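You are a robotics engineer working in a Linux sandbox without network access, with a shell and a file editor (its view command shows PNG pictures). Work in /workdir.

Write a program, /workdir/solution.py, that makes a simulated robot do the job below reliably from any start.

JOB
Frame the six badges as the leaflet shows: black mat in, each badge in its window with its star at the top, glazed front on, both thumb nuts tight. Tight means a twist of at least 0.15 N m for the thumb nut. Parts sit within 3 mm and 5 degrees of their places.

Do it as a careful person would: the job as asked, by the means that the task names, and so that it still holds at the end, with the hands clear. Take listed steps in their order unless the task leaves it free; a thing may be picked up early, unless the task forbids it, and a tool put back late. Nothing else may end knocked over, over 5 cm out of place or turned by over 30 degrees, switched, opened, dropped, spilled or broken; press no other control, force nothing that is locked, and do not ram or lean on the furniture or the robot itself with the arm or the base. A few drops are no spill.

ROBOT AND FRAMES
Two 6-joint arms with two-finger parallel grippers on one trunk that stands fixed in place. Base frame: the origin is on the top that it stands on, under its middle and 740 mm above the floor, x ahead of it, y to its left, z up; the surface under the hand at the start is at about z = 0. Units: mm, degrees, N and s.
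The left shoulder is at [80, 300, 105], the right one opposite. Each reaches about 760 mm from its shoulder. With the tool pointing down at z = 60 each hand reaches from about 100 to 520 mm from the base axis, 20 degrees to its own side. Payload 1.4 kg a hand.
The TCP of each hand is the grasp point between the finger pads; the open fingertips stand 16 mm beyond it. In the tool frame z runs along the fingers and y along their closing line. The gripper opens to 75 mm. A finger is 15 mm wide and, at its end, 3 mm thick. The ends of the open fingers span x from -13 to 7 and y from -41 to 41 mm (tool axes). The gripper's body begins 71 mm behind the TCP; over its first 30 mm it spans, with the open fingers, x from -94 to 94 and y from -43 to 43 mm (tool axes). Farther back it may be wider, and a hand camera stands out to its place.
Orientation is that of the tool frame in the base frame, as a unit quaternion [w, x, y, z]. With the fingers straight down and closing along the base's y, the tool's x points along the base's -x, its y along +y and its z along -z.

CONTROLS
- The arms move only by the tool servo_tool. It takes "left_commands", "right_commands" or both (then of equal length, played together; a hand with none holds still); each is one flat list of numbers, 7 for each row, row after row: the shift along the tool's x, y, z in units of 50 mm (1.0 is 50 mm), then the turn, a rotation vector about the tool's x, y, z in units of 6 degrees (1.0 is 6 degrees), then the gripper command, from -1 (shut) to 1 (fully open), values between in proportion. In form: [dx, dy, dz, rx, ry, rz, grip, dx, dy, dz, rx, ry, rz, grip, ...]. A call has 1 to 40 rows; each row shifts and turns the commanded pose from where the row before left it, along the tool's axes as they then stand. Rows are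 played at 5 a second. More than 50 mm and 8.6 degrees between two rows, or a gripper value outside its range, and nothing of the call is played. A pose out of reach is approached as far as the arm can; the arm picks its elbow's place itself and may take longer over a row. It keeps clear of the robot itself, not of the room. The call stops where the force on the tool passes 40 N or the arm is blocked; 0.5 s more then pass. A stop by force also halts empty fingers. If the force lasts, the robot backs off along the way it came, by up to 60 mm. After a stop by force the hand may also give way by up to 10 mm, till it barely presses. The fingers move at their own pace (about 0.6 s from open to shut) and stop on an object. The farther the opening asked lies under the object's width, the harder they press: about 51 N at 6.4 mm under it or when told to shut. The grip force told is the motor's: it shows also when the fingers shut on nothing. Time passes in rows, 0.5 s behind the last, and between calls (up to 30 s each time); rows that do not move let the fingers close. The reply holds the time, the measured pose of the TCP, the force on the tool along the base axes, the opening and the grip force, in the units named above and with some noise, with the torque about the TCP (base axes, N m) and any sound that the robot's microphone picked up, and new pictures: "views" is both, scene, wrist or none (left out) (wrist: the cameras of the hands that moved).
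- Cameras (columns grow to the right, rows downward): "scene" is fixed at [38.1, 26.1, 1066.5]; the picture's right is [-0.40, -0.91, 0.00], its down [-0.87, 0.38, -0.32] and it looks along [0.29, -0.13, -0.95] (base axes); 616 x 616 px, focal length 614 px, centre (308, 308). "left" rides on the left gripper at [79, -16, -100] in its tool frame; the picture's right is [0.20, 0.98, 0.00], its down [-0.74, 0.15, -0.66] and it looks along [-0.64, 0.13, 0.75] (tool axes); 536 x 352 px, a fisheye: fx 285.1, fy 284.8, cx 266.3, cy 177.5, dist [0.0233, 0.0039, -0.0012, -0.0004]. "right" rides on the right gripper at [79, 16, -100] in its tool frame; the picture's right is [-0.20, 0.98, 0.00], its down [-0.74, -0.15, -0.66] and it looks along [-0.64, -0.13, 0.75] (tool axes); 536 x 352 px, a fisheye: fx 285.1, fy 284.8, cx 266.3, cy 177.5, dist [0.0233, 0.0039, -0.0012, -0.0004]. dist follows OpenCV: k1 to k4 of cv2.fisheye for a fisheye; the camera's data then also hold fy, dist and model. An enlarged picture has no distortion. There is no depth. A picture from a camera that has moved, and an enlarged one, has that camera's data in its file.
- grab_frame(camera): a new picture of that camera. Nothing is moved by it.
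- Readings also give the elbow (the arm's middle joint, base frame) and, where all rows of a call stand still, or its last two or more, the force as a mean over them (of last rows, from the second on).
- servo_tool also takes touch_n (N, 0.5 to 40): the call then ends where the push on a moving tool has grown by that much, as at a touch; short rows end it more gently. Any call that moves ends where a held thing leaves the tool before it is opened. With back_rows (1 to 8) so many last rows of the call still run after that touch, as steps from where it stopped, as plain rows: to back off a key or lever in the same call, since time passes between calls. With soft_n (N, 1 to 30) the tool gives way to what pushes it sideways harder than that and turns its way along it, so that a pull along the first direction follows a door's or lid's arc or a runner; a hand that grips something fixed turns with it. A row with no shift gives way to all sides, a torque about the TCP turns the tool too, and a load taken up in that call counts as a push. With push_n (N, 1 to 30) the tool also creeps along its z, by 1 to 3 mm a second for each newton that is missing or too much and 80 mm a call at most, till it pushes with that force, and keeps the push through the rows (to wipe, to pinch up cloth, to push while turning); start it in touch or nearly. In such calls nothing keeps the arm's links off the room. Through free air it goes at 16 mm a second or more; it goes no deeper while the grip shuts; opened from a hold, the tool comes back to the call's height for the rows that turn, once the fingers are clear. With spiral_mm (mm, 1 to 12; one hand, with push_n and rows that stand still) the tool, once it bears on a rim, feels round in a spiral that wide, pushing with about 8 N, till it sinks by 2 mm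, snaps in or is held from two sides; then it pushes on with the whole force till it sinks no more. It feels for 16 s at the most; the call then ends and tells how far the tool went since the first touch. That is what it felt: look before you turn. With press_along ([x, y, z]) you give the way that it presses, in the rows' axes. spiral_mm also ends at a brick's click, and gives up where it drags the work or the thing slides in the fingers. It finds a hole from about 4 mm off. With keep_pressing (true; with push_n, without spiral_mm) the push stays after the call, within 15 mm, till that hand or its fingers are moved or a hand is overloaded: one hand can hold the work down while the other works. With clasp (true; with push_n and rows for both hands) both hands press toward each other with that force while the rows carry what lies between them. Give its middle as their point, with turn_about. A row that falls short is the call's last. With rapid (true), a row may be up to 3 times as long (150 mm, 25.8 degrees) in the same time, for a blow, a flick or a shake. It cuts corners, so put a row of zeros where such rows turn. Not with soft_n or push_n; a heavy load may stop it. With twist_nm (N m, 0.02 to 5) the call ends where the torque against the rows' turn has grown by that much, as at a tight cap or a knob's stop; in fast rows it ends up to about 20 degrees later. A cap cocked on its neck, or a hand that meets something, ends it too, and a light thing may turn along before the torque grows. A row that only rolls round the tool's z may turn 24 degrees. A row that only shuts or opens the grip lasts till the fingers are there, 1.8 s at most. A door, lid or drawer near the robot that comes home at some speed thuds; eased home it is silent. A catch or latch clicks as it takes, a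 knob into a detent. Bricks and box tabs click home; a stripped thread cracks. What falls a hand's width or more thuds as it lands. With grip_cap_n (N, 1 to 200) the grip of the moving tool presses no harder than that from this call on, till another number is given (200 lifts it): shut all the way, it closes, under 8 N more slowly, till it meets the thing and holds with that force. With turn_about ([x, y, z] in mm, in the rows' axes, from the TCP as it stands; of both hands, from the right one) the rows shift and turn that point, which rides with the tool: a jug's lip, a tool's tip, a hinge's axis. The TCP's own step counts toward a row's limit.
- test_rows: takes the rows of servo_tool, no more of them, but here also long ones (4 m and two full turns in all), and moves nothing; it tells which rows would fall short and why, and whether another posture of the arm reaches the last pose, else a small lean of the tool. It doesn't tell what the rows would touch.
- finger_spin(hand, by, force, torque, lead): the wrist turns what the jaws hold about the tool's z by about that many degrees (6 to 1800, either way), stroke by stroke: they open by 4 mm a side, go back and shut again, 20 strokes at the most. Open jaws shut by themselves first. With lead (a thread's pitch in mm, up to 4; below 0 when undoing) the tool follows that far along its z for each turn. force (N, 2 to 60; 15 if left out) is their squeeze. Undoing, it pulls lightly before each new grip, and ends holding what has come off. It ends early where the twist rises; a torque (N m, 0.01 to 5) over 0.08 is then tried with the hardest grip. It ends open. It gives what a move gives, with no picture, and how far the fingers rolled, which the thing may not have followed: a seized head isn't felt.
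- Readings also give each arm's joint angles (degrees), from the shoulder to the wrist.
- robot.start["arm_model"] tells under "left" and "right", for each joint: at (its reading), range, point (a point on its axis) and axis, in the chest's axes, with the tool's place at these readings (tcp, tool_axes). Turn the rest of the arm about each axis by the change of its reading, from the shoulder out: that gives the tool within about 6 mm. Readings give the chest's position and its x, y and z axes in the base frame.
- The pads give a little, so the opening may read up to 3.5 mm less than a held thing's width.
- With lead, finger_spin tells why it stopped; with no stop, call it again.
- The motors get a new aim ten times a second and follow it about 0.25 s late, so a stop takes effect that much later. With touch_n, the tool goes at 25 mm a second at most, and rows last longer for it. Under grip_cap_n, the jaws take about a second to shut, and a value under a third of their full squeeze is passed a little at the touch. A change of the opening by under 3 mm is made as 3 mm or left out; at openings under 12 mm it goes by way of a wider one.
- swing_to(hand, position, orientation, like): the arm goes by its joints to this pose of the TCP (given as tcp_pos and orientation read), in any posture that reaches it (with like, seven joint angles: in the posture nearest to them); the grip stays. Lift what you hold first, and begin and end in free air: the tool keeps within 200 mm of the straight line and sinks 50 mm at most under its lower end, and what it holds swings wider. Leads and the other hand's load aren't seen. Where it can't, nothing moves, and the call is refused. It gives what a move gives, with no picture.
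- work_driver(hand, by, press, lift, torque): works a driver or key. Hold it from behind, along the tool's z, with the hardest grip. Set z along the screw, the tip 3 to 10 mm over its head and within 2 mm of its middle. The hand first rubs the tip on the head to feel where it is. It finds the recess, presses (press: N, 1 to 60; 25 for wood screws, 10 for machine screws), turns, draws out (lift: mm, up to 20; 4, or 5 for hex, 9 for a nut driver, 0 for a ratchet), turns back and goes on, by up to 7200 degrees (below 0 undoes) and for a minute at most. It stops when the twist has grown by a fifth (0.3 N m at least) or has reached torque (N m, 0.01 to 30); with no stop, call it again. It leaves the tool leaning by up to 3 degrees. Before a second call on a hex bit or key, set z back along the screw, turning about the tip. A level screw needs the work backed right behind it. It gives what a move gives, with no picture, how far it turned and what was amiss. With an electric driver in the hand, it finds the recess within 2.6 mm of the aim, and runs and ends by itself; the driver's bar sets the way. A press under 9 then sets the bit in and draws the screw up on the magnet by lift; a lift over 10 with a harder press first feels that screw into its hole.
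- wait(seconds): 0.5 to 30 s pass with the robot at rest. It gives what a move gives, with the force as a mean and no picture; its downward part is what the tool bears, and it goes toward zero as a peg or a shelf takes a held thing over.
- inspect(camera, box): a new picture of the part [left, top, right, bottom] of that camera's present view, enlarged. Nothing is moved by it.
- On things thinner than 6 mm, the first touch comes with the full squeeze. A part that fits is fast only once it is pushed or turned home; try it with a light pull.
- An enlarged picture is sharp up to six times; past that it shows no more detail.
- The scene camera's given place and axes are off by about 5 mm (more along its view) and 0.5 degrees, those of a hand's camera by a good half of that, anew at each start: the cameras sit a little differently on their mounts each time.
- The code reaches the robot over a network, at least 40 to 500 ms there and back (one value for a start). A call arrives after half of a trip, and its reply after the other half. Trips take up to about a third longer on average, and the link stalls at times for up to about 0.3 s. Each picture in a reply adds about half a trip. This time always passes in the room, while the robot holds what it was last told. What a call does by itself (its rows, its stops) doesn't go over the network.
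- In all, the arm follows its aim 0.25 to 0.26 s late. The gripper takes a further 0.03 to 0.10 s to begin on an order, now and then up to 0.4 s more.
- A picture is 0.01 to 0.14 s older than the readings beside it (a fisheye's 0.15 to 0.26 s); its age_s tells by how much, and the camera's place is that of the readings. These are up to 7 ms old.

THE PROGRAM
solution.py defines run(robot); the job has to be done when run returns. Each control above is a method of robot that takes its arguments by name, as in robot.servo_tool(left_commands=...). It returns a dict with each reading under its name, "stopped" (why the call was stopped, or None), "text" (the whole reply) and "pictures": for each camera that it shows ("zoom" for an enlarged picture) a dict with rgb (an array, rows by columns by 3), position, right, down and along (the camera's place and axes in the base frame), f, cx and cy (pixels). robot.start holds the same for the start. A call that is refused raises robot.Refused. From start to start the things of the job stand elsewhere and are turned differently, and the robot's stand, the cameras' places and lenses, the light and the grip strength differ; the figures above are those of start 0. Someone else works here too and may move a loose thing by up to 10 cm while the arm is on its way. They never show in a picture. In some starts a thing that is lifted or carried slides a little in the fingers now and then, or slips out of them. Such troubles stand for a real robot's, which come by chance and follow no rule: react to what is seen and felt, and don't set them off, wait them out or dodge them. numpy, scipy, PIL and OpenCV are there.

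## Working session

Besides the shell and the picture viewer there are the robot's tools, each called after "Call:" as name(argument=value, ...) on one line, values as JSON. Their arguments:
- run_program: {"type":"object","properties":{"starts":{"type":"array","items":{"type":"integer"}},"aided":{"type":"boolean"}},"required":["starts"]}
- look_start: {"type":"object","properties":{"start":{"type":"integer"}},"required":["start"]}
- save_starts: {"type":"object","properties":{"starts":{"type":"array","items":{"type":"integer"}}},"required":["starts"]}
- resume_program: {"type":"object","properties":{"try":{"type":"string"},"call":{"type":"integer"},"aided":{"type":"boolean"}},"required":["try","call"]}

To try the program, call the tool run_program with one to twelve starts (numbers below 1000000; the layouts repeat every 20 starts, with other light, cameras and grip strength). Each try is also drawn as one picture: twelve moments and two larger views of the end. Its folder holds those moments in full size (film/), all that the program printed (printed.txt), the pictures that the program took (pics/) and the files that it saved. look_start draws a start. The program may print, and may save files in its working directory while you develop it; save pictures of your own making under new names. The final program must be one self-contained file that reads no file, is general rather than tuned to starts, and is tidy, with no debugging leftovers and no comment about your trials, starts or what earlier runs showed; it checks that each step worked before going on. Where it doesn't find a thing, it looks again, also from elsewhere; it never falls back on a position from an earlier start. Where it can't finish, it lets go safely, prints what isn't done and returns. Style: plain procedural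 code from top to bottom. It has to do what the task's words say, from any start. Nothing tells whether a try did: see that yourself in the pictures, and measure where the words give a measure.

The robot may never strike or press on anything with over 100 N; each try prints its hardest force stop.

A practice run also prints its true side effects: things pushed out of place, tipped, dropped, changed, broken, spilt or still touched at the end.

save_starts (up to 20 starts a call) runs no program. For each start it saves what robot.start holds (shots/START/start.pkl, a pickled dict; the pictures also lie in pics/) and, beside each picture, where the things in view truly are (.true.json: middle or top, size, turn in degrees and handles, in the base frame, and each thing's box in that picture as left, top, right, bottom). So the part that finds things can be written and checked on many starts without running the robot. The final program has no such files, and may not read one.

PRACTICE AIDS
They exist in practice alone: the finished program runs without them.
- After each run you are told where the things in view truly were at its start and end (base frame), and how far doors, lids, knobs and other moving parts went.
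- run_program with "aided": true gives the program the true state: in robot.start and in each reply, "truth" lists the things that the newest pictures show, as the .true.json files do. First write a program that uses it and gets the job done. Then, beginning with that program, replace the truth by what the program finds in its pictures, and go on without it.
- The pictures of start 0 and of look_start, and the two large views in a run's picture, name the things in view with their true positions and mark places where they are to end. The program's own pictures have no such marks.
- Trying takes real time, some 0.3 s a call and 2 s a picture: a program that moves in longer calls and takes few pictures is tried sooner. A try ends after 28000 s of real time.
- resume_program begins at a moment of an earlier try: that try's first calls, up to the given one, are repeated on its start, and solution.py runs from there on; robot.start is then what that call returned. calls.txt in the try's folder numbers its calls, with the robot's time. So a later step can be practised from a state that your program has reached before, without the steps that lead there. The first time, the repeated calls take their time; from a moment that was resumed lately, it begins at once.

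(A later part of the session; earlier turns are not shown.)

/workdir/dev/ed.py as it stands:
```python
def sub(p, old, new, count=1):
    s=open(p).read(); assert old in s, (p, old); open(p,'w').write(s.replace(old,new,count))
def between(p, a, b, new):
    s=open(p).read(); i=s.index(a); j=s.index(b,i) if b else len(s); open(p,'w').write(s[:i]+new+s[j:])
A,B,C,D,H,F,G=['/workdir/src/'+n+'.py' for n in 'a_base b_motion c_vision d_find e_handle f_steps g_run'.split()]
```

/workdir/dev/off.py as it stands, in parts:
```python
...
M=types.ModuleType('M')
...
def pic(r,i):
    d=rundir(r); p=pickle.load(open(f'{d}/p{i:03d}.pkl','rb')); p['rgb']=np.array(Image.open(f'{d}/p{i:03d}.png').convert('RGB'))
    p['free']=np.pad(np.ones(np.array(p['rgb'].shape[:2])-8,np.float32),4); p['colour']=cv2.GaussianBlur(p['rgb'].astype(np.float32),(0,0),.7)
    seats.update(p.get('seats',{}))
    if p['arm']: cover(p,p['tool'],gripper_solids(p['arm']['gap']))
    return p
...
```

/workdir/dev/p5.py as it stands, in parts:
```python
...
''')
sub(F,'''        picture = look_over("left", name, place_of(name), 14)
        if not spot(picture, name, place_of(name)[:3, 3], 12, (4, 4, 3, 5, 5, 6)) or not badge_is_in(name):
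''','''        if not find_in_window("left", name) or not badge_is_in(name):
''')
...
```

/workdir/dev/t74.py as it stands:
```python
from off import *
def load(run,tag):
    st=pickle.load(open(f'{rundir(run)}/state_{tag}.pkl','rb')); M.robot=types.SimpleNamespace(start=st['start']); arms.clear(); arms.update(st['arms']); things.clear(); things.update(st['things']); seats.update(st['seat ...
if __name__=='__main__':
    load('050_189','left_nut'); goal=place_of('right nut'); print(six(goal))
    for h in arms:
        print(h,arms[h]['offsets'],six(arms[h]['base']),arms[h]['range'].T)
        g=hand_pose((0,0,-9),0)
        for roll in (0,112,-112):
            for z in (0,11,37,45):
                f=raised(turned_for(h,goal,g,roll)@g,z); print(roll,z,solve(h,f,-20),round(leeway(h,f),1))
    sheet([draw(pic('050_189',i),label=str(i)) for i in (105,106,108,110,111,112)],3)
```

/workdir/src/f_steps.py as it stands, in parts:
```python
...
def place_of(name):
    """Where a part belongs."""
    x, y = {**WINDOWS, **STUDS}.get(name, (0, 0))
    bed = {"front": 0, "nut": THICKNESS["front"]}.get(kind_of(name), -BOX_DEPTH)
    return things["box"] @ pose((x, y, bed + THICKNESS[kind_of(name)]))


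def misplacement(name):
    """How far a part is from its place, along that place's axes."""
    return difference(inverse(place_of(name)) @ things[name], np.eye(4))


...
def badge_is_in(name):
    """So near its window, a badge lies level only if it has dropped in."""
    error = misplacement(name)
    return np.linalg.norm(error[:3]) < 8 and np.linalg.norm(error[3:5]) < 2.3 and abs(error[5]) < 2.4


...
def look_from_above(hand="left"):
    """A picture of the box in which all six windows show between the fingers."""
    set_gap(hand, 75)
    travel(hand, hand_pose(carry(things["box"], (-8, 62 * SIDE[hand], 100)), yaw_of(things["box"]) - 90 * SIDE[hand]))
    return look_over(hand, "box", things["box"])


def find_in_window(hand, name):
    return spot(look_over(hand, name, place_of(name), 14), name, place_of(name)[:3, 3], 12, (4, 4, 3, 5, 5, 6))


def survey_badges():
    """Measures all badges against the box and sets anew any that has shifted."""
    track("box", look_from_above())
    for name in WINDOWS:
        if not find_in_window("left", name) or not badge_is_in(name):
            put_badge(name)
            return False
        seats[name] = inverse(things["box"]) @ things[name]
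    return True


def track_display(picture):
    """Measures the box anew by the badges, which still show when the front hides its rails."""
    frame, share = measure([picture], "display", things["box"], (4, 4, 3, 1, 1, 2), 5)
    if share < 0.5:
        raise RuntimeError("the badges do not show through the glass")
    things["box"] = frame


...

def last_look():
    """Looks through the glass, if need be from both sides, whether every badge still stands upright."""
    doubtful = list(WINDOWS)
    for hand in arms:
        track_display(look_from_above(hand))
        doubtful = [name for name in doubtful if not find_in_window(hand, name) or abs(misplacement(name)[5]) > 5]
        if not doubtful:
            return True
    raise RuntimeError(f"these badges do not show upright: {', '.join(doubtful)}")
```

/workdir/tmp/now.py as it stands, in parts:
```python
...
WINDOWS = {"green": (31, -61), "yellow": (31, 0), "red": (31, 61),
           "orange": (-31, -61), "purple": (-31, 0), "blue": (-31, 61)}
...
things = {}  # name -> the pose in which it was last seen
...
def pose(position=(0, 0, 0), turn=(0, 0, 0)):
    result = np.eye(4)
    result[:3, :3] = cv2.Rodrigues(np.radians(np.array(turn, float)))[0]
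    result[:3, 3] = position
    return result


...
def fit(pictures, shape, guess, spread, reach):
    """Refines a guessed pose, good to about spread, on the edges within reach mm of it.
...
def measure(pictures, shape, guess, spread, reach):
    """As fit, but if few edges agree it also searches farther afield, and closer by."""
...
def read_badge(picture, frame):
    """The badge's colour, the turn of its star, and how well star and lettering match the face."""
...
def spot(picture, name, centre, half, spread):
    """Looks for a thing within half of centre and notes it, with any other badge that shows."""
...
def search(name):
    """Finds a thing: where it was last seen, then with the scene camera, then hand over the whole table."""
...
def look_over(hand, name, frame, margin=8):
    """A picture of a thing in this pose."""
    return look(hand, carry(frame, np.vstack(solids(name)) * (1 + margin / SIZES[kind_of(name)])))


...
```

```bash
cd /workdir; cat src/e_handle.py
```

```text
# ---------------------------------------------------------------- choosing a grasp

def grasps(kind):
    """Tool poses in a thing's frame, each with a cost."""
    if kind == "mat":
        return [(tilt + abs(y) / 10, hand_pose((0, y, -6), yaw, tilt))
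                for y in (0, -61, 61) for yaw in (90, -90) for tilt in range(0, 25, 2)]
    if kind == "front":
        return [(tilt + (x > 0) * 20, hand_pose((x, 0, -9), yaw, tilt))
                for x in (-75, 75) for yaw in (90, -90) for tilt in range(0, 21, 4)]
    if kind == "nut":
        return [(0, hand_pose((0, 0, -9), yaw)) for yaw in range(-180, 180, 15)]
    return [(tilt, hand_pose((0, 0, -5.7 + 0.08 * tilt), yaw, tilt))
            for yaw in range(-180, 180, 15) for tilt in range(0, 15, 2)]


def finger_room(frame, gap, name):
    """How far the fingers, opened to gap, stay from the other things, and the gripper from the trunk."""
    sides = [(7, 3, 16), (-7, 3, 16), (7, 5, 6), (-4, 5, 6), (-14.5, 5, 6), (7, 9, -9), (-26, 9, -9)]
    points = carry(frame, [(x, side * (gap / 2 + y), z) for x, y, z in sides for side in (-1, 1)])
    body = carry(frame, block((-94, 0, 110), (-45, 45), [-90]))
    room = np.hypot(body[:, 0], body[:, 1]).min() - TRUNK_RADIUS
    for other, place in things.items():
        if other in (name, "mat"):
            continue
        x, y, _ = np.abs(carry(inverse(place), points)).T
        if other in ("box", "front"):
            aside = np.abs(np.maximum(x - 75, y - 105)) - 10
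        else:
            aside = np.hypot(x, y) - (BADGE_RADIUS if other in WINDOWS else NUT_RADIUS)
        room = min(room, np.maximum(aside, 2 * (points[:, 2] - place[2, 3])).min())
    return room


def roll_of(hand, frame):
    """How far the tool in this pose is rolled from looking away from its arm's axis."""
    return wrapped(yaw_of(frame) + 180 - bearing(hand, frame[:3, 3])[0])


def turned_for(hand, place, grasp, roll=0.0):
    """The place, turned about its upright axis so that the hand in this grasp has that roll."""
    return moved(place, turn=(0, 0, roll - roll_of(hand, place @ grasp)))


def staleness(name, frame):
    """A cost for coming at a thing from a side that has been tried before."""
    return sum(3 * (abs(wrapped(yaw - yaw_of(frame))) < 20) for other, yaw in approaches if other == name)


def choose_straddle(name):
    """A hand and an upright grasp across the disc of a badge or nut that lies askew."""
    frame, options = things[name], []
    middle = carry(frame, (0, 0, -4.5))
    tips = middle - (0, 0, min(5, (middle[2] - carry(frame, np.vstack(solids(name)))[:, 2].min()) / 2))
    hand, lean = nearest_hand(tips), np.degrees(np.arctan2(frame[1, 2], frame[0, 2]))
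    for yaw in range(0, 360, 15 if tilt_of(frame) > 180 - ASKEW else 180):
        goal = hand_pose(tips, lean + yaw)
        roll = abs(roll_of(hand, goal))
        if roll < 105:
            crowding = 3 * max(0, 3 - finger_room(goal, GRIPS[kind_of(name)][0], name))
            options.append((crowding + roll / 40 + staleness(name, goal), goal))
    goal = min(options, key=lambda option: option[0])[1]
    goal[:3, :3] = tool(hand, solve_leaning(hand, raised(goal, 20), 4.0))[:3, :3]
    return hand, inverse(frame) @ moved(goal, tips - carry(goal, (0, 0, FINGERTIP)))


def choose_grasp(name, goal, last_roll=None):
    """The hand and the grasp that serve best both where the thing lies and at goal, or None.
    With last_roll, the thing arrives turned so that the hand has that roll."""
    kind = kind_of(name)
    opening, width, _ = GRIPS[kind]
    options = []
    for cost, grasp in grasps(kind):
        start = things[name] @ grasp
        cost += 3 * max(0, 3 - finger_room(start, opening, name)) + staleness(name, start)
        for hand in arms:
            end = (goal if last_roll is None else turned_for(hand, goal, grasp, last_roll)) @ grasp
            roll = max(abs(roll_of(hand, start)), abs(roll_of(hand, end)) if last_roll is None else 0)
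            if roll < 113 and max(bearing(hand, frame[:3, 3])[1] for frame in (start, end)) < 570:
                crowding = 3 * max(0, 3 - finger_room(end, width + 4, name))
                options.append((cost + crowding + roll / 40, hand, grasp, (start, end)))
    for _, hand, grasp, ends in sorted(options, key=lambda option: option[0]):
        if all(leeway(hand, raised(end, height)) > 4 for end in ends for height in (HOVER[kind], 0)):
            return hand, grasp
    return None


# ---------------------------------------------------------------- picking up and setting down

def look_over(hand, name, frame, margin=8):
    """A picture of a thing in this pose."""
    return look(hand, carry(frame, np.vstack(solids(name)) * (1 + margin / SIZES[kind_of(name)])))


def shape_of(name):
    """The shape by which a thing is measured as it now lies."""
    return name if name in WINDOWS and tilt_of(things[name]) > 90 else kind_of(name)


def find_near(name, picture, spread):
    """Looks for a thing within 25 mm of its noted pose. A thing that shows no turn keeps the noted one."""
    before = things[name]
    if 5 < tilt_of(before) < 150:
        frame, share = measure([picture], shape_of(name), before, (8, 8, 6, 3, 3, 3), 6)
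        if share > (0.6 if name == "nut" else 0.75):
            things[name] = frame
            return True
    top = carry(before, np.vstack(solids(name)))[:, 2].max()
    found = spot(picture, name, np.r_[before[:2, 3], top], 25, spread)
    if found and shape_of(name) in ("nut", *WINDOWS):
        things[name] = spun_like(things[name], before)
    return found


def track(name, picture, tilt=0.7):
    """Measures a thing anew near the pose in which it was last seen. Its tilt is good to about tilt."""
    frame, share = measure([picture], shape_of(name), things[name], (4, 4, 3, tilt, tilt, 2), 5)
    if share > 0.65:
        things[name] = frame
    elif not find_near(name, picture, (20, 20, 6, tilt, tilt, 6)):
        raise RuntimeError(f"the {name} is not where it was")


def check_hold(hand, picture):
    """Measures how the held thing sits in the fingers, and marks what it hides."""
    arm = arms[hand]
    name = arm["held"]
    if not holds(hand):
        raise RuntimeError(f"the {name} is no longer in the hand")
    guess = tool(hand) @ arm["in hand"]
    frame, share = measure([picture], kind_of(name), guess, (4, 4, 3, 4, 4, 4), 4)
    if name == "nut" and tilt_of(inverse(guess) @ frame) < 6.5:  # a smaller tilt is not told from its chamfer
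        guess[:3, 3] = frame[:3, 3]
        frame, its_share = measure([picture], "nut", guess, (3, 3, 2, 0.3, 0.3, 0.1), 4)
        share = max(share, its_share)
    if share < 0.6:
        raise RuntimeError(f"the {name} has shifted in the hand")
    arm["in hand"], things[name] = inverse(tool(hand)) @ frame, frame
    cover(picture, frame, solids(name))


def holds(hand):
    arm = arms[hand]
    return arm["held"] is not None and abs(arm["gap"] - GRIPS[kind_of(arm["held"])][1]) < 5


def grip(hand, name, grasp):
    """Shuts the fingers, which centre the thing between them."""
    arm = arms[hand]
    set_gap(hand, 0, GRIPS[kind_of(name)][2])
    arm["held"], arm["in hand"] = name, inverse(tool(hand)) @ things[name]
    arm["in hand"][1, 3] = inverse(grasp)[1, 3]
    if not holds(hand):
        raise RuntimeError(f"the fingers missed the {name}")


def pick_up(hand, name, grasp):
    """Takes the thing. Gives False, with the hand empty, if it is not where it was seen."""
    arm, kind = arms[hand], kind_of(name)
    planned = things.pop(name)  # a place that the hand fails to reach is forgotten
    approaches.append((name, yaw_of(planned @ grasp)))
    set_gap(hand, GRIPS[kind][0])
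    travel(hand, raised(planned @ grasp, 45))
    things[name] = planned
    if not find_near(name, look_over(hand, name, planned, 25), arm["spread"]):
        search(name)
        return False
    if np.abs(difference(things[name], planned)[3:]).max() > (15 if tilt_of(planned) > ASKEW else 8):
        return False
    if tilt_of(planned) > ASKEW:
        grasp = inverse(things[name]) @ moved(planned @ grasp, difference(things[name], planned)[:3])
    rim = carry(things[name], np.vstack(solids(name)))[:, 2].max()
    above = 5 + rim - carry(things[name] @ grasp, (0, 0, FINGERTIP))[2]
    for _ in range(3):
        settle(hand, raised(things[name] @ grasp, min(above, 40)), 1.0, 2)
        track(name, look_over(hand, name, things[name]))
        goal = things[name] @ grasp
        error = difference(goal, tool(hand))
        if np.linalg.norm(error[:2]) > 12 or np.abs(error[3:]).max() > 8:
            return False
        if np.linalg.norm(error[:2]) < (1.2 if kind == "nut" else 2.0):
            break
    expect_free(sink(hand, goal[2, 3]))
    if tool(hand)[2, 3] > goal[2, 3] + 2.8:
        expect_free(sink(hand, goal[2, 3] + 1))
    arm["taken from"] = things[name]
    grip(hand, name, grasp)
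    expect_free(sink(hand, goal[2, 3] + 14, 3))
    return True


def carry_over(hand, goal, height, within=2.0):
    """Brings the held thing to height above goal."""
    arm = arms[hand]
    target = raised(goal, height) @ inverse(arm["in hand"])
    if np.linalg.norm(difference(target, tool(hand))[:2]) > 15:
        travel(hand, raised(target, 8))
    return settle(hand, target, within, 3 if within > 1 else 6, SIZES[kind_of(arm["held"])])


def lower(hand, goal):
    """Takes the held thing straight down to goal's height, and on until it rests."""
    expect_free(sink(hand, (goal @ inverse(arms[hand]["in hand"]))[2, 3] + 1))
    for _ in range(6):
        height = tool(hand)[2, 3]
        expect_free(sink(hand, height - 2.5, 1.0))
        if height - tool(hand)[2, 3] < 1.2:
            return


def let_go(hand):
    """Opens a little and draws the fingers straight up."""
    arm = arms[hand]
    things[arm["held"]] = tool(hand) @ arm["in hand"]
    set_gap(hand, max(arm["gap"], GRIPS[kind_of(arm["held"])][1]) + 5)
    arm["held"] = None
    sink(hand, tool(hand)[2, 3] + 22, 4)


def set_down(hand, place):
    carry_over(hand, place, 12)
    lower(hand, place)
    let_go(hand)


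def spare_places(name):
    """Free places on the table before the board, where either hand can take a badge or nut."""
    others = [frame for other, frame in things.items() if other != name]
    for y in (0, 50, -50, 100, -100):
        place = pose((things["box"][0, 3] - 130 - SIZES[kind_of(name)], y, THICKNESS[kind_of(name)]))
        if all(np.linalg.norm(difference(frame, place)[:2]) > 75 for frame in others):
            yield place


def relay(name):
    """Lays a thing aside for the hand that can bring it to its place."""
    for place in spare_places(name) if kind_of(name) in ("badge", "nut") else ():
        choice = choose_grasp(name, place, 0)
        if choice:
            hand, grasp = choice
            if pick_up(hand, name, grasp):
                set_down(hand, turned_for(hand, place, grasp))
            return
    del things[name]
    raise RuntimeError(f"no hand reaches the {name}")


def hand_over(giver):
    """Passes a thing that was taken upside down to the other hand, which takes it from the opposite side."""
    taker, name = OTHER[giver], arms[giver]["held"]
    hold = inverse(spun_like(arms[giver]["in hand"], np.eye(4)))
    grasp = hand_pose((0, 0, -8 if name == "nut" else -6), 0)
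    crosswise, back = pose(turn=(0, 0, -90 * SIDE[giver])), pose((0, 0, -36))
    approach = crosswise @ pose((0, 0, 50)) @ grasp
    places = [hand_pose((250, y, 250), -90 * SIDE[giver], tilt) for y in (-25, 0, 25) for tilt in range(70, 111, 10)]
    meeting = max(places, key=lambda place: min(leeway(giver, place @ hold @ back), leeway(taker, place @ approach)))
    travel(giver, meeting @ hold)
    set_gap(taker, GRIPS[kind_of(name)][0])
    go_over(taker, meeting @ approach)
    frame = meeting @ crosswise
    for distance in (22, 14):
        picture = look_over(taker, name, frame, 25)
        picture["pose"] = inverse(frame) @ picture["pose"]
        if not spot(picture, name, np.zeros(3), 25, (20, 20, 10, 2, 2, 6)) or tilt_of(things[name]) > 20:
            raise RuntimeError(f"the {taker} hand does not see the {name} in the other")
        things[name], frame = frame @ things[name], frame @ pose(things[name][:3, 3])
        settle(taker, frame @ pose((0, 0, distance)) @ grasp, 1.0, 3)
    expect_free(follow(taker, line(taker, tool(taker), frame @ grasp, 2)))
    arms[taker]["taken from"] = turned_for(taker, next(spare_places(name)), grasp)
    grip(taker, name, grasp)
    set_gap(giver, arms[giver]["gap"] + 14)
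    arms[giver]["held"] = None
    expect_free(follow(giver, line(giver, tool(giver), tool(giver) @ back, 6)))
    return taker


def set_upright(name):
    """Takes a badge or nut that lies askew and lays it aside, tipped so far that it comes to rest upright."""
    hand, grasp = choose_straddle(name)
    if not pick_up(hand, name, grasp):
        return
    if tilt_of(things[name]) > 125:
        hand = hand_over(hand)
    x, _, z = arms[hand]["in hand"][:3, 2]
    tips = min(spare_places(name), key=lambda place: bearing(hand, place[:3, 3])[1])[:3, 3]
    frame = hand_pose(tips, -90 * SIDE[hand], np.clip(np.degrees(np.arctan2(-x, -z)), -28, 28))
    place = frame @ arms[hand]["in hand"]
    set_down(hand, raised(place, -carry(place, np.vstack(solids(name)))[:, 2].min()))
    search(name)


def fetch(name, goal):
    """Takes the thing in a hand that can bring it to goal, and gives that hand."""
    if name not in things:
        search(name)
    for _ in range(8):
        if kind_of(name) in ("badge", "nut") and tilt_of(things[name]) > ASKEW:
            set_upright(name)
            continue
        choice = choose_grasp(name, goal, STROKE_ROLL if name == "nut" else None)
        if choice is None:
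            relay(name)
        elif pick_up(choice[0], name, choice[1]):
            return choice[0]
    raise RuntimeError(f"the {name} could not be picked up")


def free_hands():
    """After a mishap: puts back what a hand still holds, and looks where a lost thing fell."""
    take_readings(robot.wait(seconds=1.0))
    for hand, arm in arms.items():
        if holds(hand):
            set_down(hand, arm["taken from"])
        lost, arm["held"] = arm["held"], None
        if arm["grip"] == -1:
            set_gap(hand, arm["gap"] + 8)
        if lost:
            place = levelled(tool(hand) @ arm["in hand"])
            things[lost] = raised(place, arm["taken from"][2, 3] - place[2, 3])
            go_over(hand, raised(tool(hand), 40))
            search(lost)
```

```bash
cd /workdir; python3 - <<'E'
import sys; sys.path.insert(0,'dev')
from ed import *
sub(F,'''def find_in_window(hand, name):
    return spot(look_over(hand, name, place_of(name), 14), name, place_of(name)[:3, 3], 12, (4, 4, 3, 5, 5, 6))


''','')
sub(F,'''        if not find_in_window("left", name) or not badge_is_in(name):
''','''        picture = look_over("left", name, place_of(name), 14)
        if not spot(picture, name, place_of(name)[:3, 3], 12, (4, 4, 3, 5, 5, 6)) or not badge_is_in(name):
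''')
between(F,'def last_look():',None,'''def shows_upright(name, picture):
    """The glass pales the colours, so the badge in that window is measured by its white print alone."""
    spread = (4, 4, 3, 3, 3, 6)
    frame, share = measure([picture], "ring", place_of(name), spread, 4)
    _, turn, match = read_badge(picture, frame)
    things[name] = fit([picture], "badge", frame @ pose(turn=(0, 0, turn)), spread, 0.8)[0]
    return min(share, match) > 0.4 and abs(misplacement(name)[5]) < 5


def last_look():
    """Looks through the glass, if need be from both sides, whether every badge still stands upright."""
    doubtful = list(WINDOWS)
    for hand in arms:
        track_display(look_from_above(hand))
        doubtful = [name for name in doubtful if not shows_upright(name, look_over(hand, name, place_of(name), 14))]
        if not doubtful:
            return True
    raise RuntimeError(f"these badges do not show upright: {', '.join(doubtful)}")


''')
E
cat > dev/t81.py <<'E'
from t74 import *
import re
for d in sorted(glob.glob('/workdir/runs/051_start*')):
    L=open(d+'/log.txt').read().split('\n')
    i0=max(i for i,l in enumerate(L) if 'STEP put_nut' in l)
    load(d,'last_look')
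    out=[]
    for l in L[i0:]:
        m=re.search(r'fit \[(\d+)\] display \[([^\]]*)\]',l)
        if m:
            p=pic(d,int(m.group(1))); f,s=measure([p],'display',things['box'],(4,4,3,1,1,2),5); things['box']=f
        m=re.search(r'spot (\d+) (\w+) ',l)
        if m and m.group(2) in WINDOWS:
            n=m.group(2); p=pic(d,int(m.group(1)))
            fr,sh=measure([p],'ring',place_of(n),(4,4,3,3,3,6),4); mt=read_badge(p,fr)[2]
            ok=M.shows_upright(n,p); out.append(f"{n[:2]}{'' if ok else '!!'} {sh:.2f}/{mt:.2f}/{misplacement(n)[5]:.1f}")
        if len(out)>=8: break
    print(d[-3:],' '.join(out))
E
cd dev; python3 t81.py
```

```text
Traceback (most recent call last):
  File "/workdir/dev/t81.py", line 5, in <module>
    i0=max(i for i,l in enumerate(L) if 'STEP put_nut' in l)
ValueError: max() iterable argument is empty
```

```bash
cd /workdir; cat runs/051_start213/printed.txt; grep -n "cannot reach\|Trouble\|mishap\|STEP" runs/051_start213/log.txt | cut -c1-150 | head -40; cat src/b_motion.py
```

```text
Trouble: a move was stopped: stopped in row 6 (right hand): the held thing left the tool; the commanded pose is now the measured one.
Trouble: a move was stopped: stopped in row 17 (right hand): the held thing left the tool; the commanded pose is now the measured one.
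Trouble: the right hand cannot reach [250. -66. 235.].
Trouble: the right hand cannot reach [250. -66. 235.].
Trouble: these badges do not show upright: purple.
The badges are framed.
38:[ 46  107s] STEP get_ready True
59:[ 59  138s] == checkpoint mishap1 real 155
96:[ 90  208s] STEP put_mat True
121:[112  252s] STEP green True
142:[130  288s] STEP yellow True
157:[140  313s] == checkpoint mishap2 real 336
215:[163  365s] XX put_badge the right hand cannot reach [250. -66. 235.]
216:[163  365s] == checkpoint mishap3 real 378
294:[187  426s] XX put_badge the right hand cannot reach [250. -66. 235.]
295:[187  426s] == checkpoint mishap4 real 440
330:[222  501s] STEP red True
351:[244  548s] STEP orange True
372:[263  588s] STEP purple True
393:[286  637s] STEP blue True
421:[313  698s] == checkpoint mishap5 real 680
441:[326  714s] STEP survey_badges True
481:[354  778s] STEP put_front True
587:[473 1109s] STEP left_nut True
723:[637 1538s] STEP right_nut True
743:[652 1568s] == checkpoint mishap6 real 1754
763:[665 1586s] STEP last_look True
765:[665 1586s] == checkpoint mishap7 real 1778
# ---------------------------------------------------------------- moving

def take_readings(reply):
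    for hand, arm in arms.items():
        w, *vector = reply[hand + "_orientation"]
        size = max(np.linalg.norm(vector), 1e-9)
        frame = pose(reply[hand + "_tcp_pos"], np.array(vector) / size * np.degrees(2 * np.arctan2(size, w)))
        read = np.array(reply[hand + "_joint angles"])[JOINTS]
        joints = unchain(hand, frame, read)
        arm["joints"] = read if joints is None else joints
        arm["gap"] = reply[hand + "_finger_gap"]
    return reply


def send(hand, rows, **options):
    for first in range(0, len(rows), 40):
        commands = [float(value) for row in rows[first:first + 40] for value in (*row, arms[hand]["grip"])]
        reply = take_readings(robot.servo_tool(**{hand + "_commands": commands}, **options))
        if reply["stopped"]:
            arms[hand]["slack"] = SAG / FRICTION
            break
    return reply


def aim_for(hand, joints):
    """The commanded pose under which the joints, trailing by their friction, stand at these angles."""
    arm = arms[hand]
    reach = bearing(hand, carry(tool(hand, joints), (0, 0, -100)))[1]
    return chain(hand, joints - SAG + arm["slack"] * (arm["friction"] + FRICTION_PER_MM * reach))[0]


def follow(hand, path, **options):
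    """Leads the joints through path."""
    arm, rows = arms[hand], []
    joints = arm["joints"]
    aim = aim_for(hand, joints)
    for goal in path:
        arm["slack"] = np.where(np.abs(goal - joints) > 0.01, np.sign(goal - joints), arm["slack"])
        step = difference(aim_for(hand, goal), aim)
        count = int(max(np.linalg.norm(step[:3]) / 48, np.linalg.norm(step[3:]) / 8.3)) + 1
        for _ in range(count):
            rows.append(np.r_[step[:3] @ aim[:3, :3] / 50, step[3:] @ aim[:3, :3] / 6] / count)
            aim = moved(aim, step[:3] / count, step[3:] / count)
        joints = goal
    arm["parked"] = False
    return send(hand, rows, **options)


def line(hand, start, end, stride, margin=2.0):
    """Joint angles along the straight way between two poses, stride mm apart."""
    step = difference(end, start)
    count = int(max(np.linalg.norm(step[:3]) / stride, np.linalg.norm(step[3:5]) / 5)) + 1
    return [solve_leaning(hand, moved(start, step[:3] * share, step[3:] * share), margin)
            for share in np.linspace(0, 1, count + 1)[1:]]


def underhang(hand, frame):
    """How far the fingertips, or what they hold, reach below the TCP in this pose."""
    arm = arms[hand]
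    points = [(-7, 0, FINGERTIP), (7, 0, FINGERTIP)]
    if arm["held"]:
        points = np.vstack([points, carry(arm["in hand"], np.vstack(solids(arm["held"])))])
    return frame[2, 3] - carry(frame, points)[:, 2].min()


def travel(hand, goal):
    """Goes to goal up, across and down, with the other hand out of the way."""
    if not arms[OTHER[hand]]["parked"]:
        park(OTHER[hand])
    go_over(hand, goal)


def go_over(hand, goal):
    start, margin = tool(hand), 2.0 if arms[hand]["held"] else ROOMY
    ends = [raised(frame, max(0, CLEAR_HEIGHT + underhang(hand, frame) - frame[2, 3])) for frame in (start, goal)]
    step = difference(goal, start)
    if np.linalg.norm(step[:2]) < 15 and np.linalg.norm(step[3:]) < 10:
        path = line(hand, start, goal, 8, margin)
    else:
        path = line(hand, start, ends[0], 12, margin)
        first, last = path[-1], solve_leaning(hand, ends[1], margin)
        count = int(max(np.linalg.norm(step[:2]) / 28, np.abs(last - first).max() / 7)) + 1
        for share in np.linspace(0, 1, count + 1)[1:]:
            between = tool(hand, first + share * (last - first))
            between[:3, 3] = ends[0][:3, 3] + share * (ends[1][:3, 3] - ends[0][:3, 3])
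            path.append(solve_leaning(hand, between, margin))
        path += line(hand, ends[1], goal, 12, margin)
    expect_free(follow(hand, path + path[-1:]))
    if np.linalg.norm(difference(tool(hand, path[-1]), tool(hand))[:3]) > 30:
        unwind(hand)
        raise RuntimeError(f"the {hand} hand did not arrive")


def unwind(hand):
    """Frees an arm that has lost touch with its aim, by sending its joints to a pose above where it stands."""
    joints = solve_leaning(hand, raised(tool(hand), 70), ROOMY)
    frame = chain(hand, joints)[0]
    orientation = np.roll(Rotation.from_matrix(frame[:3, :3]).as_quat(), 1)
    take_readings(robot.swing_to(hand=hand, position=frame[:3, 3].tolist(), orientation=orientation.tolist(),
                                 like=np.insert(joints, 2, 0).tolist()))


def expect_free(reply):
    if reply["stopped"]:
        raise RuntimeError(f"a move was stopped: {reply['stopped']}")


def park(hand):
    go_over(hand, hand_pose((270, SIDE[hand] * 390, 100), SIDE[hand] * 15))
    arms[hand]["parked"] = True


def feel_friction(hand):
    """Rocks all joints to and fro. What they lose of each swing is twice the friction not yet allowed for."""
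    arm, losses = arms[hand], []
    middle = arm["joints"]
    for side in (1, -1, 1, -1, 1, -1, 1):
        goal = middle + side * np.array([1, 1, -1, 1.5, 1.5, 1.5])
        expect_free(follow(hand, np.linspace(arm["joints"], goal, 9)[1:]))
        losses.append(np.sign(goal - middle) * (goal - arm["joints"]))
    arm["friction"] = arm["friction"] + np.clip(np.mean(losses[1:], 0) / 2, -0.5, 0.5)


def settle(hand, goal, within, tries, lever=0):
    """Brings the tool exactly to goal. Every joint backs off and comes in slowly from the side
    from which it will go on down, so that friction and backlash are the same each time."""
    arm = arms[hand]
    joints = solve_leaning(hand, goal, 3.0)
    down = np.linalg.solve(chain(hand, joints + arm["offsets"])[1], [0, 0, -1, 0, 0, 0])
    back = np.where(np.abs(down) > 0.02, np.sign(down), 1) * [0.8, 0.6, 0.7, 0.7, 0.8, 1.0]
    blocked = 0
    for attempt in range(tries):
        end = joints if attempt < 2 else (joints + arm["joints"]) / 2
        path = line(hand, tool(hand), tool(hand, end - back), 8)
        expect_free(follow(hand, path + [end - back * share for share in (1, 0.9, 0.7, 0.5, 0.3, 0.15, 0.05, 0)]))
        error = difference(tool(hand, joints), tool(hand))
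        blocked = blocked + 1 if attempt > 0 and error[2] < -3.5 else 0
        if blocked > 1:
            raise RuntimeError(f"something is in the way of the {hand} hand")
        if np.hypot(np.linalg.norm(error[:2]), lever * np.radians(error[5])) < within and abs(error[2]) < within + 1.2:
            break
    return error


def sink(hand, height, stride=2.0, **options):
    """Moves straight down (or up) until the TCP is at this height."""
    start = tool(hand)
    path = line(hand, start, raised(start, height - start[2, 3]), stride)
    for joints in path:
        joints[[0, 4, 5]] = arms[hand]["joints"][[0, 4, 5]]
    return follow(hand, path, **options)


def set_gap(hand, gap, force=None):
    arms[hand]["grip"] = float(np.clip(gap / 37.5 - 1, -1, 1))
    options = {"grip_cap_n": force} if force else {}
    return send(hand, [np.zeros(6)] * 2, **options)
```

```bash
cd /workdir; sed -i "s/'STEP put_nut' in l/'STEP right_nut' in l/" dev/t81.py; cd dev; python3 t81.py; cd ..; sed -n 150,330p runs/051_start213/log.txt | grep -vE ' gap | sink |  settle |grip .*None|> lower|> look_again|File|\^\^' | cut -c1-150 | head -90
```

```text
189 gr 1.00/0.68/-1.0 ye 1.00/0.77/-1.3 re 1.00/0.75/0.5 or 1.00/0.73/0.1 pu 1.00/0.75/-0.0 bl 1.00/0.68/0.9 pu 1.00/0.73/-0.0
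201 gr 1.00/0.69/-0.1 ye 1.00/0.75/0.3 re 1.00/0.77/-0.2 or 1.00/0.74/0.1 pu 1.00/0.75/0.1 bl 0.98/0.69/0.1
202 gr 1.00/0.71/0.2 ye 1.00/0.77/-0.4 re 1.00/0.77/0.2 or 1.00/0.72/0.5 pu 1.00/0.75/0.2 bl 1.00/0.66/0.3
204 gr 1.00/0.69/-0.4 ye 1.00/0.76/0.0 re 1.00/0.76/-0.3 or 1.00/0.75/0.1 pu 1.00/0.77/0.1 bl 0.99/0.71/0.8
206 gr 1.00/0.67/0.2 ye 1.00/0.75/-0.0 re 1.00/0.75/1.5 or 1.00/0.72/0.1 pu 1.00/0.76/0.1 bl 0.98/0.66/0.2 pu 1.00/0.74/0.0 gr 1.00/0.68/0.2
207 gr 1.00/0.69/1.1 ye 1.00/0.77/0.0 re 1.00/0.77/0.1 or 1.00/0.73/-0.9 pu 1.00/0.76/-0.0 bl 0.98/0.69/-0.0 pu 1.00/0.70/-0.0 gr 1.00/0.69/1.2
208 gr 1.00/0.69/0.3 ye 1.00/0.77/-1.1 re 1.00/0.75/0.5 or 1.00/0.72/1.0 pu 1.00/0.73/0.4 bl 1.00/0.70/2.0 pu 1.00/0.67/0.2 gr 1.00/0.68/0.5
209 gr 1.00/0.71/0.6 ye 1.00/0.78/2.4 re 1.00/0.77/0.3 or 1.00/0.74/1.2 pu 1.00/0.76/-0.8 bl 1.00/0.68/0.9
210 gr 1.00/0.67/-0.1 ye 1.00/0.75/1.6 re 1.00/0.74/0.5 or 1.00/0.72/-0.2 pu 1.00/0.71/1.2 bl 1.00/0.68/1.3
211 gr 1.00/0.68/0.3 ye 1.00/0.75/0.3 re 1.00/0.75/-1.1 or 1.00/0.73/-0.2 pu 1.00/0.76/0.4 bl 1.00/0.70/-0.1 pu 1.00/0.73/0.1 gr 1.00/0.69/0.3
212 gr 1.00/0.69/0.1 ye 1.00/0.76/-0.1 re 1.00/0.75/0.7 or 1.00/0.72/-0.1 pu 1.00/0.71/1.5 bl 0.97/0.65/0.6
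213 gr 1.00/0.69/-2.5 ye 1.00/0.76/-0.3 re 1.00/0.75/0.4 or 1.00/0.71/-0.3 pu 1.00/0.73/0.1 bl 1.00/0.62/1.7 pu 1.00/0.72/-0.2 gr 1.00/0.68/-2.5
[136  301s]   fit [39] badge [ 232.16 -207.56   21.05   -0.34    0.38   37.56] d [-1.16  0.95 -0.22 -0.    0.02  0.19] q 1.00
[140  313s] !! servo_tool {} | stopped in row 17 (right hand): the held thing left the tool; the commanded pose is now the measured one gaps 75.0 7.7
[140  313s]   LAG right 27 [ 0.68  5.54 -4.39  1.62  0.66  0.99] at [ 52.22  48.19  45.08  82.73  88.94 101.34]
[140  313s] XX put_badge a move was stopped: stopped in row 17 (right hand): the held thing left the tool; the commanded pose is now the measured one
[140  313s] == checkpoint mishap2 real 336
[143  318s] > search red
[146  327s]   fit [40] red [336.31 108.87  19.38  -4.39   3.05  -0.14] d [-2.   -1.63 -1.67 -4.4   3.04 -0.03] q 0.24
[146  327s]   fit [40] red [335.09 115.68  34.39 -35.28  43.08 -15.02] d [ -3.22   5.18  13.35 -40.5   38.     0.19] q 0.95
[146  327s]   fit [40] red [328.97 109.83  29.73 128.64 -16.09 -14.83] d [-0.5   0.18  0.99  0.33  0.48  0.06] q 0.96
[146  327s]   spot 40 red True [328.97 109.83  29.73 128.64 -16.09 -14.83]
[146  327s] > find_box_again False
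[148  330s]   fit [41] box [290.87  58.66  26.64   0.19   0.13   2.41] d [-1.67 -0.57  8.15  0.19  0.13  0.41] q 0.97
[148  330s]   spot 41 box True [290.87  58.66  26.64   0.19   0.13   2.41]
[148  330s] > put_badge red
[148  330s] > pick_up left red [ -6.37   6.5  -10.68  39.87  39.08 134.42]
[151  338s]   fit [42] red [330.67 115.04  29.54 131.08 -16.84 -14.58] d [ 1.37  3.77  0.84  2.29 -0.62 -1.45] q 0.22
[151  338s]   fit [42] red [330.53 112.43  28.31 130.98 -13.95 -13.25] d [ 1.24  1.16 -0.39  1.47 -1.44  0.33] q 0.11
[151  338s]   fit [42] red [321.04 104.52  53.71   1.49  -2.43  -0.11] d [-4.75 -0.26  2.23  1.49 -2.43 -0.08] q 0.21
[151  338s]   fit [42] red [316.67 103.53  65.59 -23.91  -0.76   0.33] d [ -9.13  -1.25  14.11 -23.91  -0.69   0.2 ] q 0.45
[151  338s]   fit [42] red [323.66 105.81  52.12   1.54  -0.28  -0.13] d [-2.14  1.04  0.64  1.54 -0.28 -0.12] q 0.11
[151  338s]   fit [42] red [316.71 103.34  65.82 -23.87  -0.22   0.38] d [ 0.04 -0.19  0.24  0.04  0.57  0.05] q 0.40
[151  338s]   fit [42] red [322.35 106.05  52.94  28.19   2.5   -0.08] d [-3.45  1.27 -3.55 -6.8   2.59  0.07] q 0.19
[151  338s]   fit [42] red [326.79 109.2   57.41  19.45  21.82   3.79] d [ 1.    4.43  0.93 -4.58 -3.59  0.11] q 0.10
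[151  338s]   fit [42] red [328.35 103.5   56.66  -4.45  36.75  -4.21] d [ 2.56 -1.28  0.17 -5.94  1.59  0.1 ] q 0.40
[151  338s]   fit [42] red [328.21 110.06  56.49 -19.16  32.74  -3.49] d [ 2.42  5.29  0.01  4.74  7.61 -0.  ] q 0.18
[151  338s]   fit [42] red [316.79 103.55  65.26 -27.79   1.9    0.23] d [-9.01 -1.23  8.77  7.21  2.06  0.1 ] q 0.33
[151  338s]   fit [42] red [320.89 107.23  54.93 -20.88  -9.67   4.31] d [-4.91  2.46 -1.55  3.2  16.09 -0.03] q 0.14
[151  338s]   fit [42] red [320.85 106.74  54.93  -3.95 -35.68   3.69] d [-4.94  1.97 -1.55 -5.25 -0.56 -0.02] q 0.12
[151  338s]   fit [42] red [331.74 108.16  58.1   24.56 -27.48  -6.32] d [ 5.95  3.38  1.62  1.28 -1.32 -0.  ] q 0.19
[151  338s]   fit [42] red [333.83 118.36  28.35  -0.93  11.02  -0.05] d [-0.97 -1.42  5.35 -0.94 11.02  0.04] q 0.25
[151  338s]   fit [42] red [335.24 115.13  40.36 -11.68  40.21  -5.74] d [  0.44  -4.64  17.36 -13.67  39.56   0.07] q 0.73
[151  338s]   fit [42] red [333.89 118.85  25.2    2.97   3.02   0.01] d [-0.9  -0.92  2.2   2.97  3.02 -0.06] q 0.26
[151  338s]   fit [42] red [335.18 115.06  40.58 -11.73  40.29  -5.79] d [-0.06 -0.07  0.23 -0.07  0.06  0.01] q 0.71
[151  338s]   fit [42] red [331.34 115.87  27.92  37.42  -0.31  -0.01] d [-3.46 -3.9  -0.08  2.42 -0.32 -0.01] q 0.21
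[151  338s]   fit [42] red [335.32 115.53  35.38  13.53  27.81   0.28] d [  0.52  -4.24   7.38 -11.34   3.35   0.04] q 0.24
[151  338s]   fit [42] red [335.89 116.31  37.59 -10.99  39.44 -11.06] d [  1.09  -3.47   9.59 -15.11   3.39   0.17] q 0.76
[151  338s]   fit [42] red [335.97 116.46  37.26 -11.89  39.07   2.94] d [ 1.18 -3.32  9.26 14.04 15.36  0.03] q 0.75
[151  338s]   fit [42] red [332.98 116.83  29.98 -25.34   9.33   0.8 ] d [-1.81 -2.95  1.98  9.64  9.88 -0.04] q 0.16
[151  338s]   fit [42] red [329.11 116.25  27.64 -21.93 -31.28   5.23] d [-5.69 -3.53 -0.36  1.5  -5.59  0.04] q 0.19
[151  338s]   fit [42] red [331.22 115.61  31.35   5.05 -38.15  -5.19] d [-3.57 -4.16  3.35  6.96 -2.93  0.03] q 0.18
[151  338s]   fit [42] red [339.34 121.94  29.32  25.73 -26.57  -6.79] d [ 4.54  2.17  1.32  2.53 -0.21  0.01] q 0.17
[151  338s]   fit [42] red [328.87 112.81  33.17 150.91 -21.69 -11.63] d [-0.81 -1.38  3.13 -0.65  0.86  0.06] q 0.72
[151  338s]   spot 42 red True [328.87 112.81  33.17 150.91 -21.69 -11.63]
[151  338s] > pick_up left red [ -6.53   3.38 -12.68  19.31  37.24 152.6 ]
[154  343s]   fit [43] red [327.29 112.99  31.94 150.11 -26.28 -12.84] d [-1.58  0.18 -1.22 -3.57 -8.85  3.61] q 0.78
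[154  343s]   fit [43] red [327.33 112.96  31.91 149.16 -29.13 -13.96] d [-1.54  0.14 -1.26 -4.34 -9.31  2.8 ] q 0.78
[154  343s]   fit [43] red [327.29 113.    31.95 150.17 -26.18 -12.8 ] d [-1.58  0.18 -1.21 -3.52 -8.85  3.63] q 0.78
[157  349s]   fit [44] red [327.06 111.27  31.8  150.64 -25.03 -12.28] d [-0.23 -1.72 -0.14  0.13 -0.39  0.46] q 0.26
[157  349s]   fit [44] red [327.47 111.49  31.93 152.4  -22.81 -11.09] d [ 0.18 -1.5  -0.01  0.87 -1.78  1.15] q 0.37
[157  349s]   fit [44] red [327.06 111.29  31.85 150.71 -25.49 -12.42] d [-0.23 -1.7  -0.1   0.23 -0.46  0.26] q 0.26
[157  349s]   fit [44] red [328.91 112.59  31.72 156.63 -24.79 -10.76] d [ 1.63 -0.4  -0.22  3.09 -7.    0.11] q 0.77
[157  349s]   fit [44] red [329.36 112.78  30.96 157.02 -24.3  -10.51] d [ 2.07 -0.21 -0.98  3.25 -7.39  0.28] q 0.73
[157  349s]   fit [44] red [328.83 112.52  31.9  156.69 -24.3  -10.59] d [ 1.54 -0.47 -0.04  3.12 -6.9   0.28] q 0.73
[163  365s] XX put_badge the right hand cannot reach [250. -66. 235.]
[163  365s] == checkpoint mishap3 real 378
[164  367s] > set_down left [328.91 112.59  31.72 156.63 -24.79 -10.76]
[171  383s] > find_box_again False
[174  389s]   fit [45] box [289.13  56.95  26.69   0.03   0.24   2.14] d [-0.74 -0.71  9.05  0.03  0.24  0.14] q 0.97
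[174  389s]   spot 45 box True [289.13  56.95  26.69   0.03   0.24   2.14]
[174  389s] > put_badge red
[174  389s] > pick_up left red [ -3.86   3.41 -14.22  18.47  20.93 138.57]
[177  398s]   fit [46] red [323.67 110.09  51.29  -6.63  11.21  -0.74] d [-3.02  1.37  2.06 -6.7  11.17 -0.07] q 0.25
[177  398s]   fit [46] red [333.15 115.2   41.84  -9.67  27.66  -2.29] d [  6.46   6.48  -7.4  -10.22  27.46   0.38] q 0.53
[177  398s]   fit [46] red [328.26 109.97  50.17  -4.43  10.62  -0.34] d [ 1.57  1.25  0.93 -4.46 10.6   0.07] q 0.18
[177  398s]   fit [46] red [335.53 117.22  40.47 -13.35  32.87  -5.14] d [ 2.38  2.03 -1.37 -4.66  4.74 -0.04] q 0.67
[177  398s]   fit [46] red [328.63 107.    51.61  40.61   4.7    0.26] d [ 1.94 -1.71 -2.63  5.64  4.73  0.03] q 0.12
[177  398s]   fit [46] red [331.26 110.52  50.98  11.97  34.83  -1.77] d [  4.56   1.8   -3.26 -13.51  10.84   0.08] q 0.17
[177  398s]   fit [46] red [335.25 116.9   41.29 -13.4   33.21 -10.76] d [  8.55   8.18 -12.95 -17.01  -2.93   0.04] q 0.68
[177  398s]   fit [46] red [335.28 116.94  41.16 -13.74  33.09   0.1 ] d [  8.58   8.23 -13.08  11.21   8.78  -0.12] q 0.71
[177  398s]   fit [46] red [320.33 110.97  56.21 -25.6    8.77   0.76] d [-6.37  2.25  1.97  9.38  9.3  -0.01] q 0.26
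[177  398s]   fit [46] red [320.89 110.4   54.19 -24.33 -17.96   5.57] d [-5.81  1.68 -0.05 -0.59  8.12 -0.03] q 0.17
[177  398s]   fit [46] red [327.34 113.96  54.05   0.65 -39.46  -0.72] d [ 0.64  5.25 -0.19  0.93 -4.46  0.  ] q 0.13
[177  398s]   fit [46] red [331.35 113.04  58.11  25.49 -30.46  -7.15] d [ 4.65  4.32  3.87  2.56 -4.06 -0.03] q 0.14
[177  398s]   fit [46] red [330.03 114.56  32.87 159.49   6.16   0.11] d [ 0.07  0.06 -0.19  0.05 -0.03 -0.03] q 0.70
[177  398s]   spot 46 red True [330.03 114.56  32.87 159.49   6.16   0.11]
[180  404s]   fit [47] red [328.1  112.53  31.91 151.04 -32.68 -14.95] d [-1.92 -2.03 -0.95  0.36 -0.52 -0.56] q 0.50
[180  404s]   fit [47] red [328.7  113.12  32.23 152.68 -37.19 -15.96] d [-1.33 -1.45 -0.63  1.59 -3.1  -2.55] q 0.61
[180  404s]   fit [47] red [328.12 112.43  34.15 150.74 -35.3  -15.87] d [-1.91 -2.14  1.28  0.56 -0.68 -1.62] q 0.35
[180  404s]   fit [47] red [329.09 113.29  31.64 155.06 -31.6  -13.65] d [-0.94 -1.27 -1.23  2.67 -3.27 -0.79] q 0.66
[180  404s]   fit [47] red [329.2  113.45  31.33 154.01 -35.26 -15.04] d [-0.83 -1.12 -1.54  2.18 -3.64 -1.98] q 0.66
[180  404s]   fit [47] red [329.09 113.3   31.63 155.05 -31.64 -13.67] d [-0.94 -1.27 -1.24  2.67 -3.28 -0.81] q 0.66
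[180  404s]   fit [47] red [322.94 108.93  50.96  -7.55  15.08  -1.06] d [-2.09  0.87 -1.54 -7.69 15.01 -0.03] q 0.36
[180  404s]   fit [47] red [332.09 113.89  40.3   -7.51  24.7   -1.4 ] d [  7.06   5.83 -12.21  -7.81  24.61   0.39] q 0.52
[180  404s]   fit [47] red [327.34 108.46  51.3   -5.67   4.12  -0.18] d [ 2.31  0.39 -1.21 -5.68  4.11  0.02] q 0.12
[180  404s]   fit [47] red [334.16 115.5   39.58 -10.78  29.62  -3.52] d [ 2.07  1.61 -0.72 -3.92  4.64 -0.04] q 0.68
[180  404s]   fit [47] red [329.79 107.81  61.7   33.49   2.45  -0.02] d [ 4.76 -0.26  4.19 -1.51  2.53  0.01] q 0.16
[180  404s]   fit [47] red [328.95 109.33  56.64  11.49  31.57  -1.64] d [  3.92   1.27  -0.87 -13.95   7.51  -0.01] q 0.26
[180  404s]   fit [47] red [325.04 110.29  60.87  -7.89  35.97  -7.51] d [  0.02   2.23   3.36 -10.58   0.47  -0.1 ] q 0.48
[180  404s]   fit [47] red [333.89 115.24  40.32 -11.18  29.71   1.38] d [  8.86   7.17 -17.19  14.15   5.56  -0.08] q 0.69
[180  404s]   fit [47] red [328.66 108.98  58.24 -22.7   16.29   1.94] d [ 3.63  0.91  0.73 12.3  17.41  0.01] q 0.14
```

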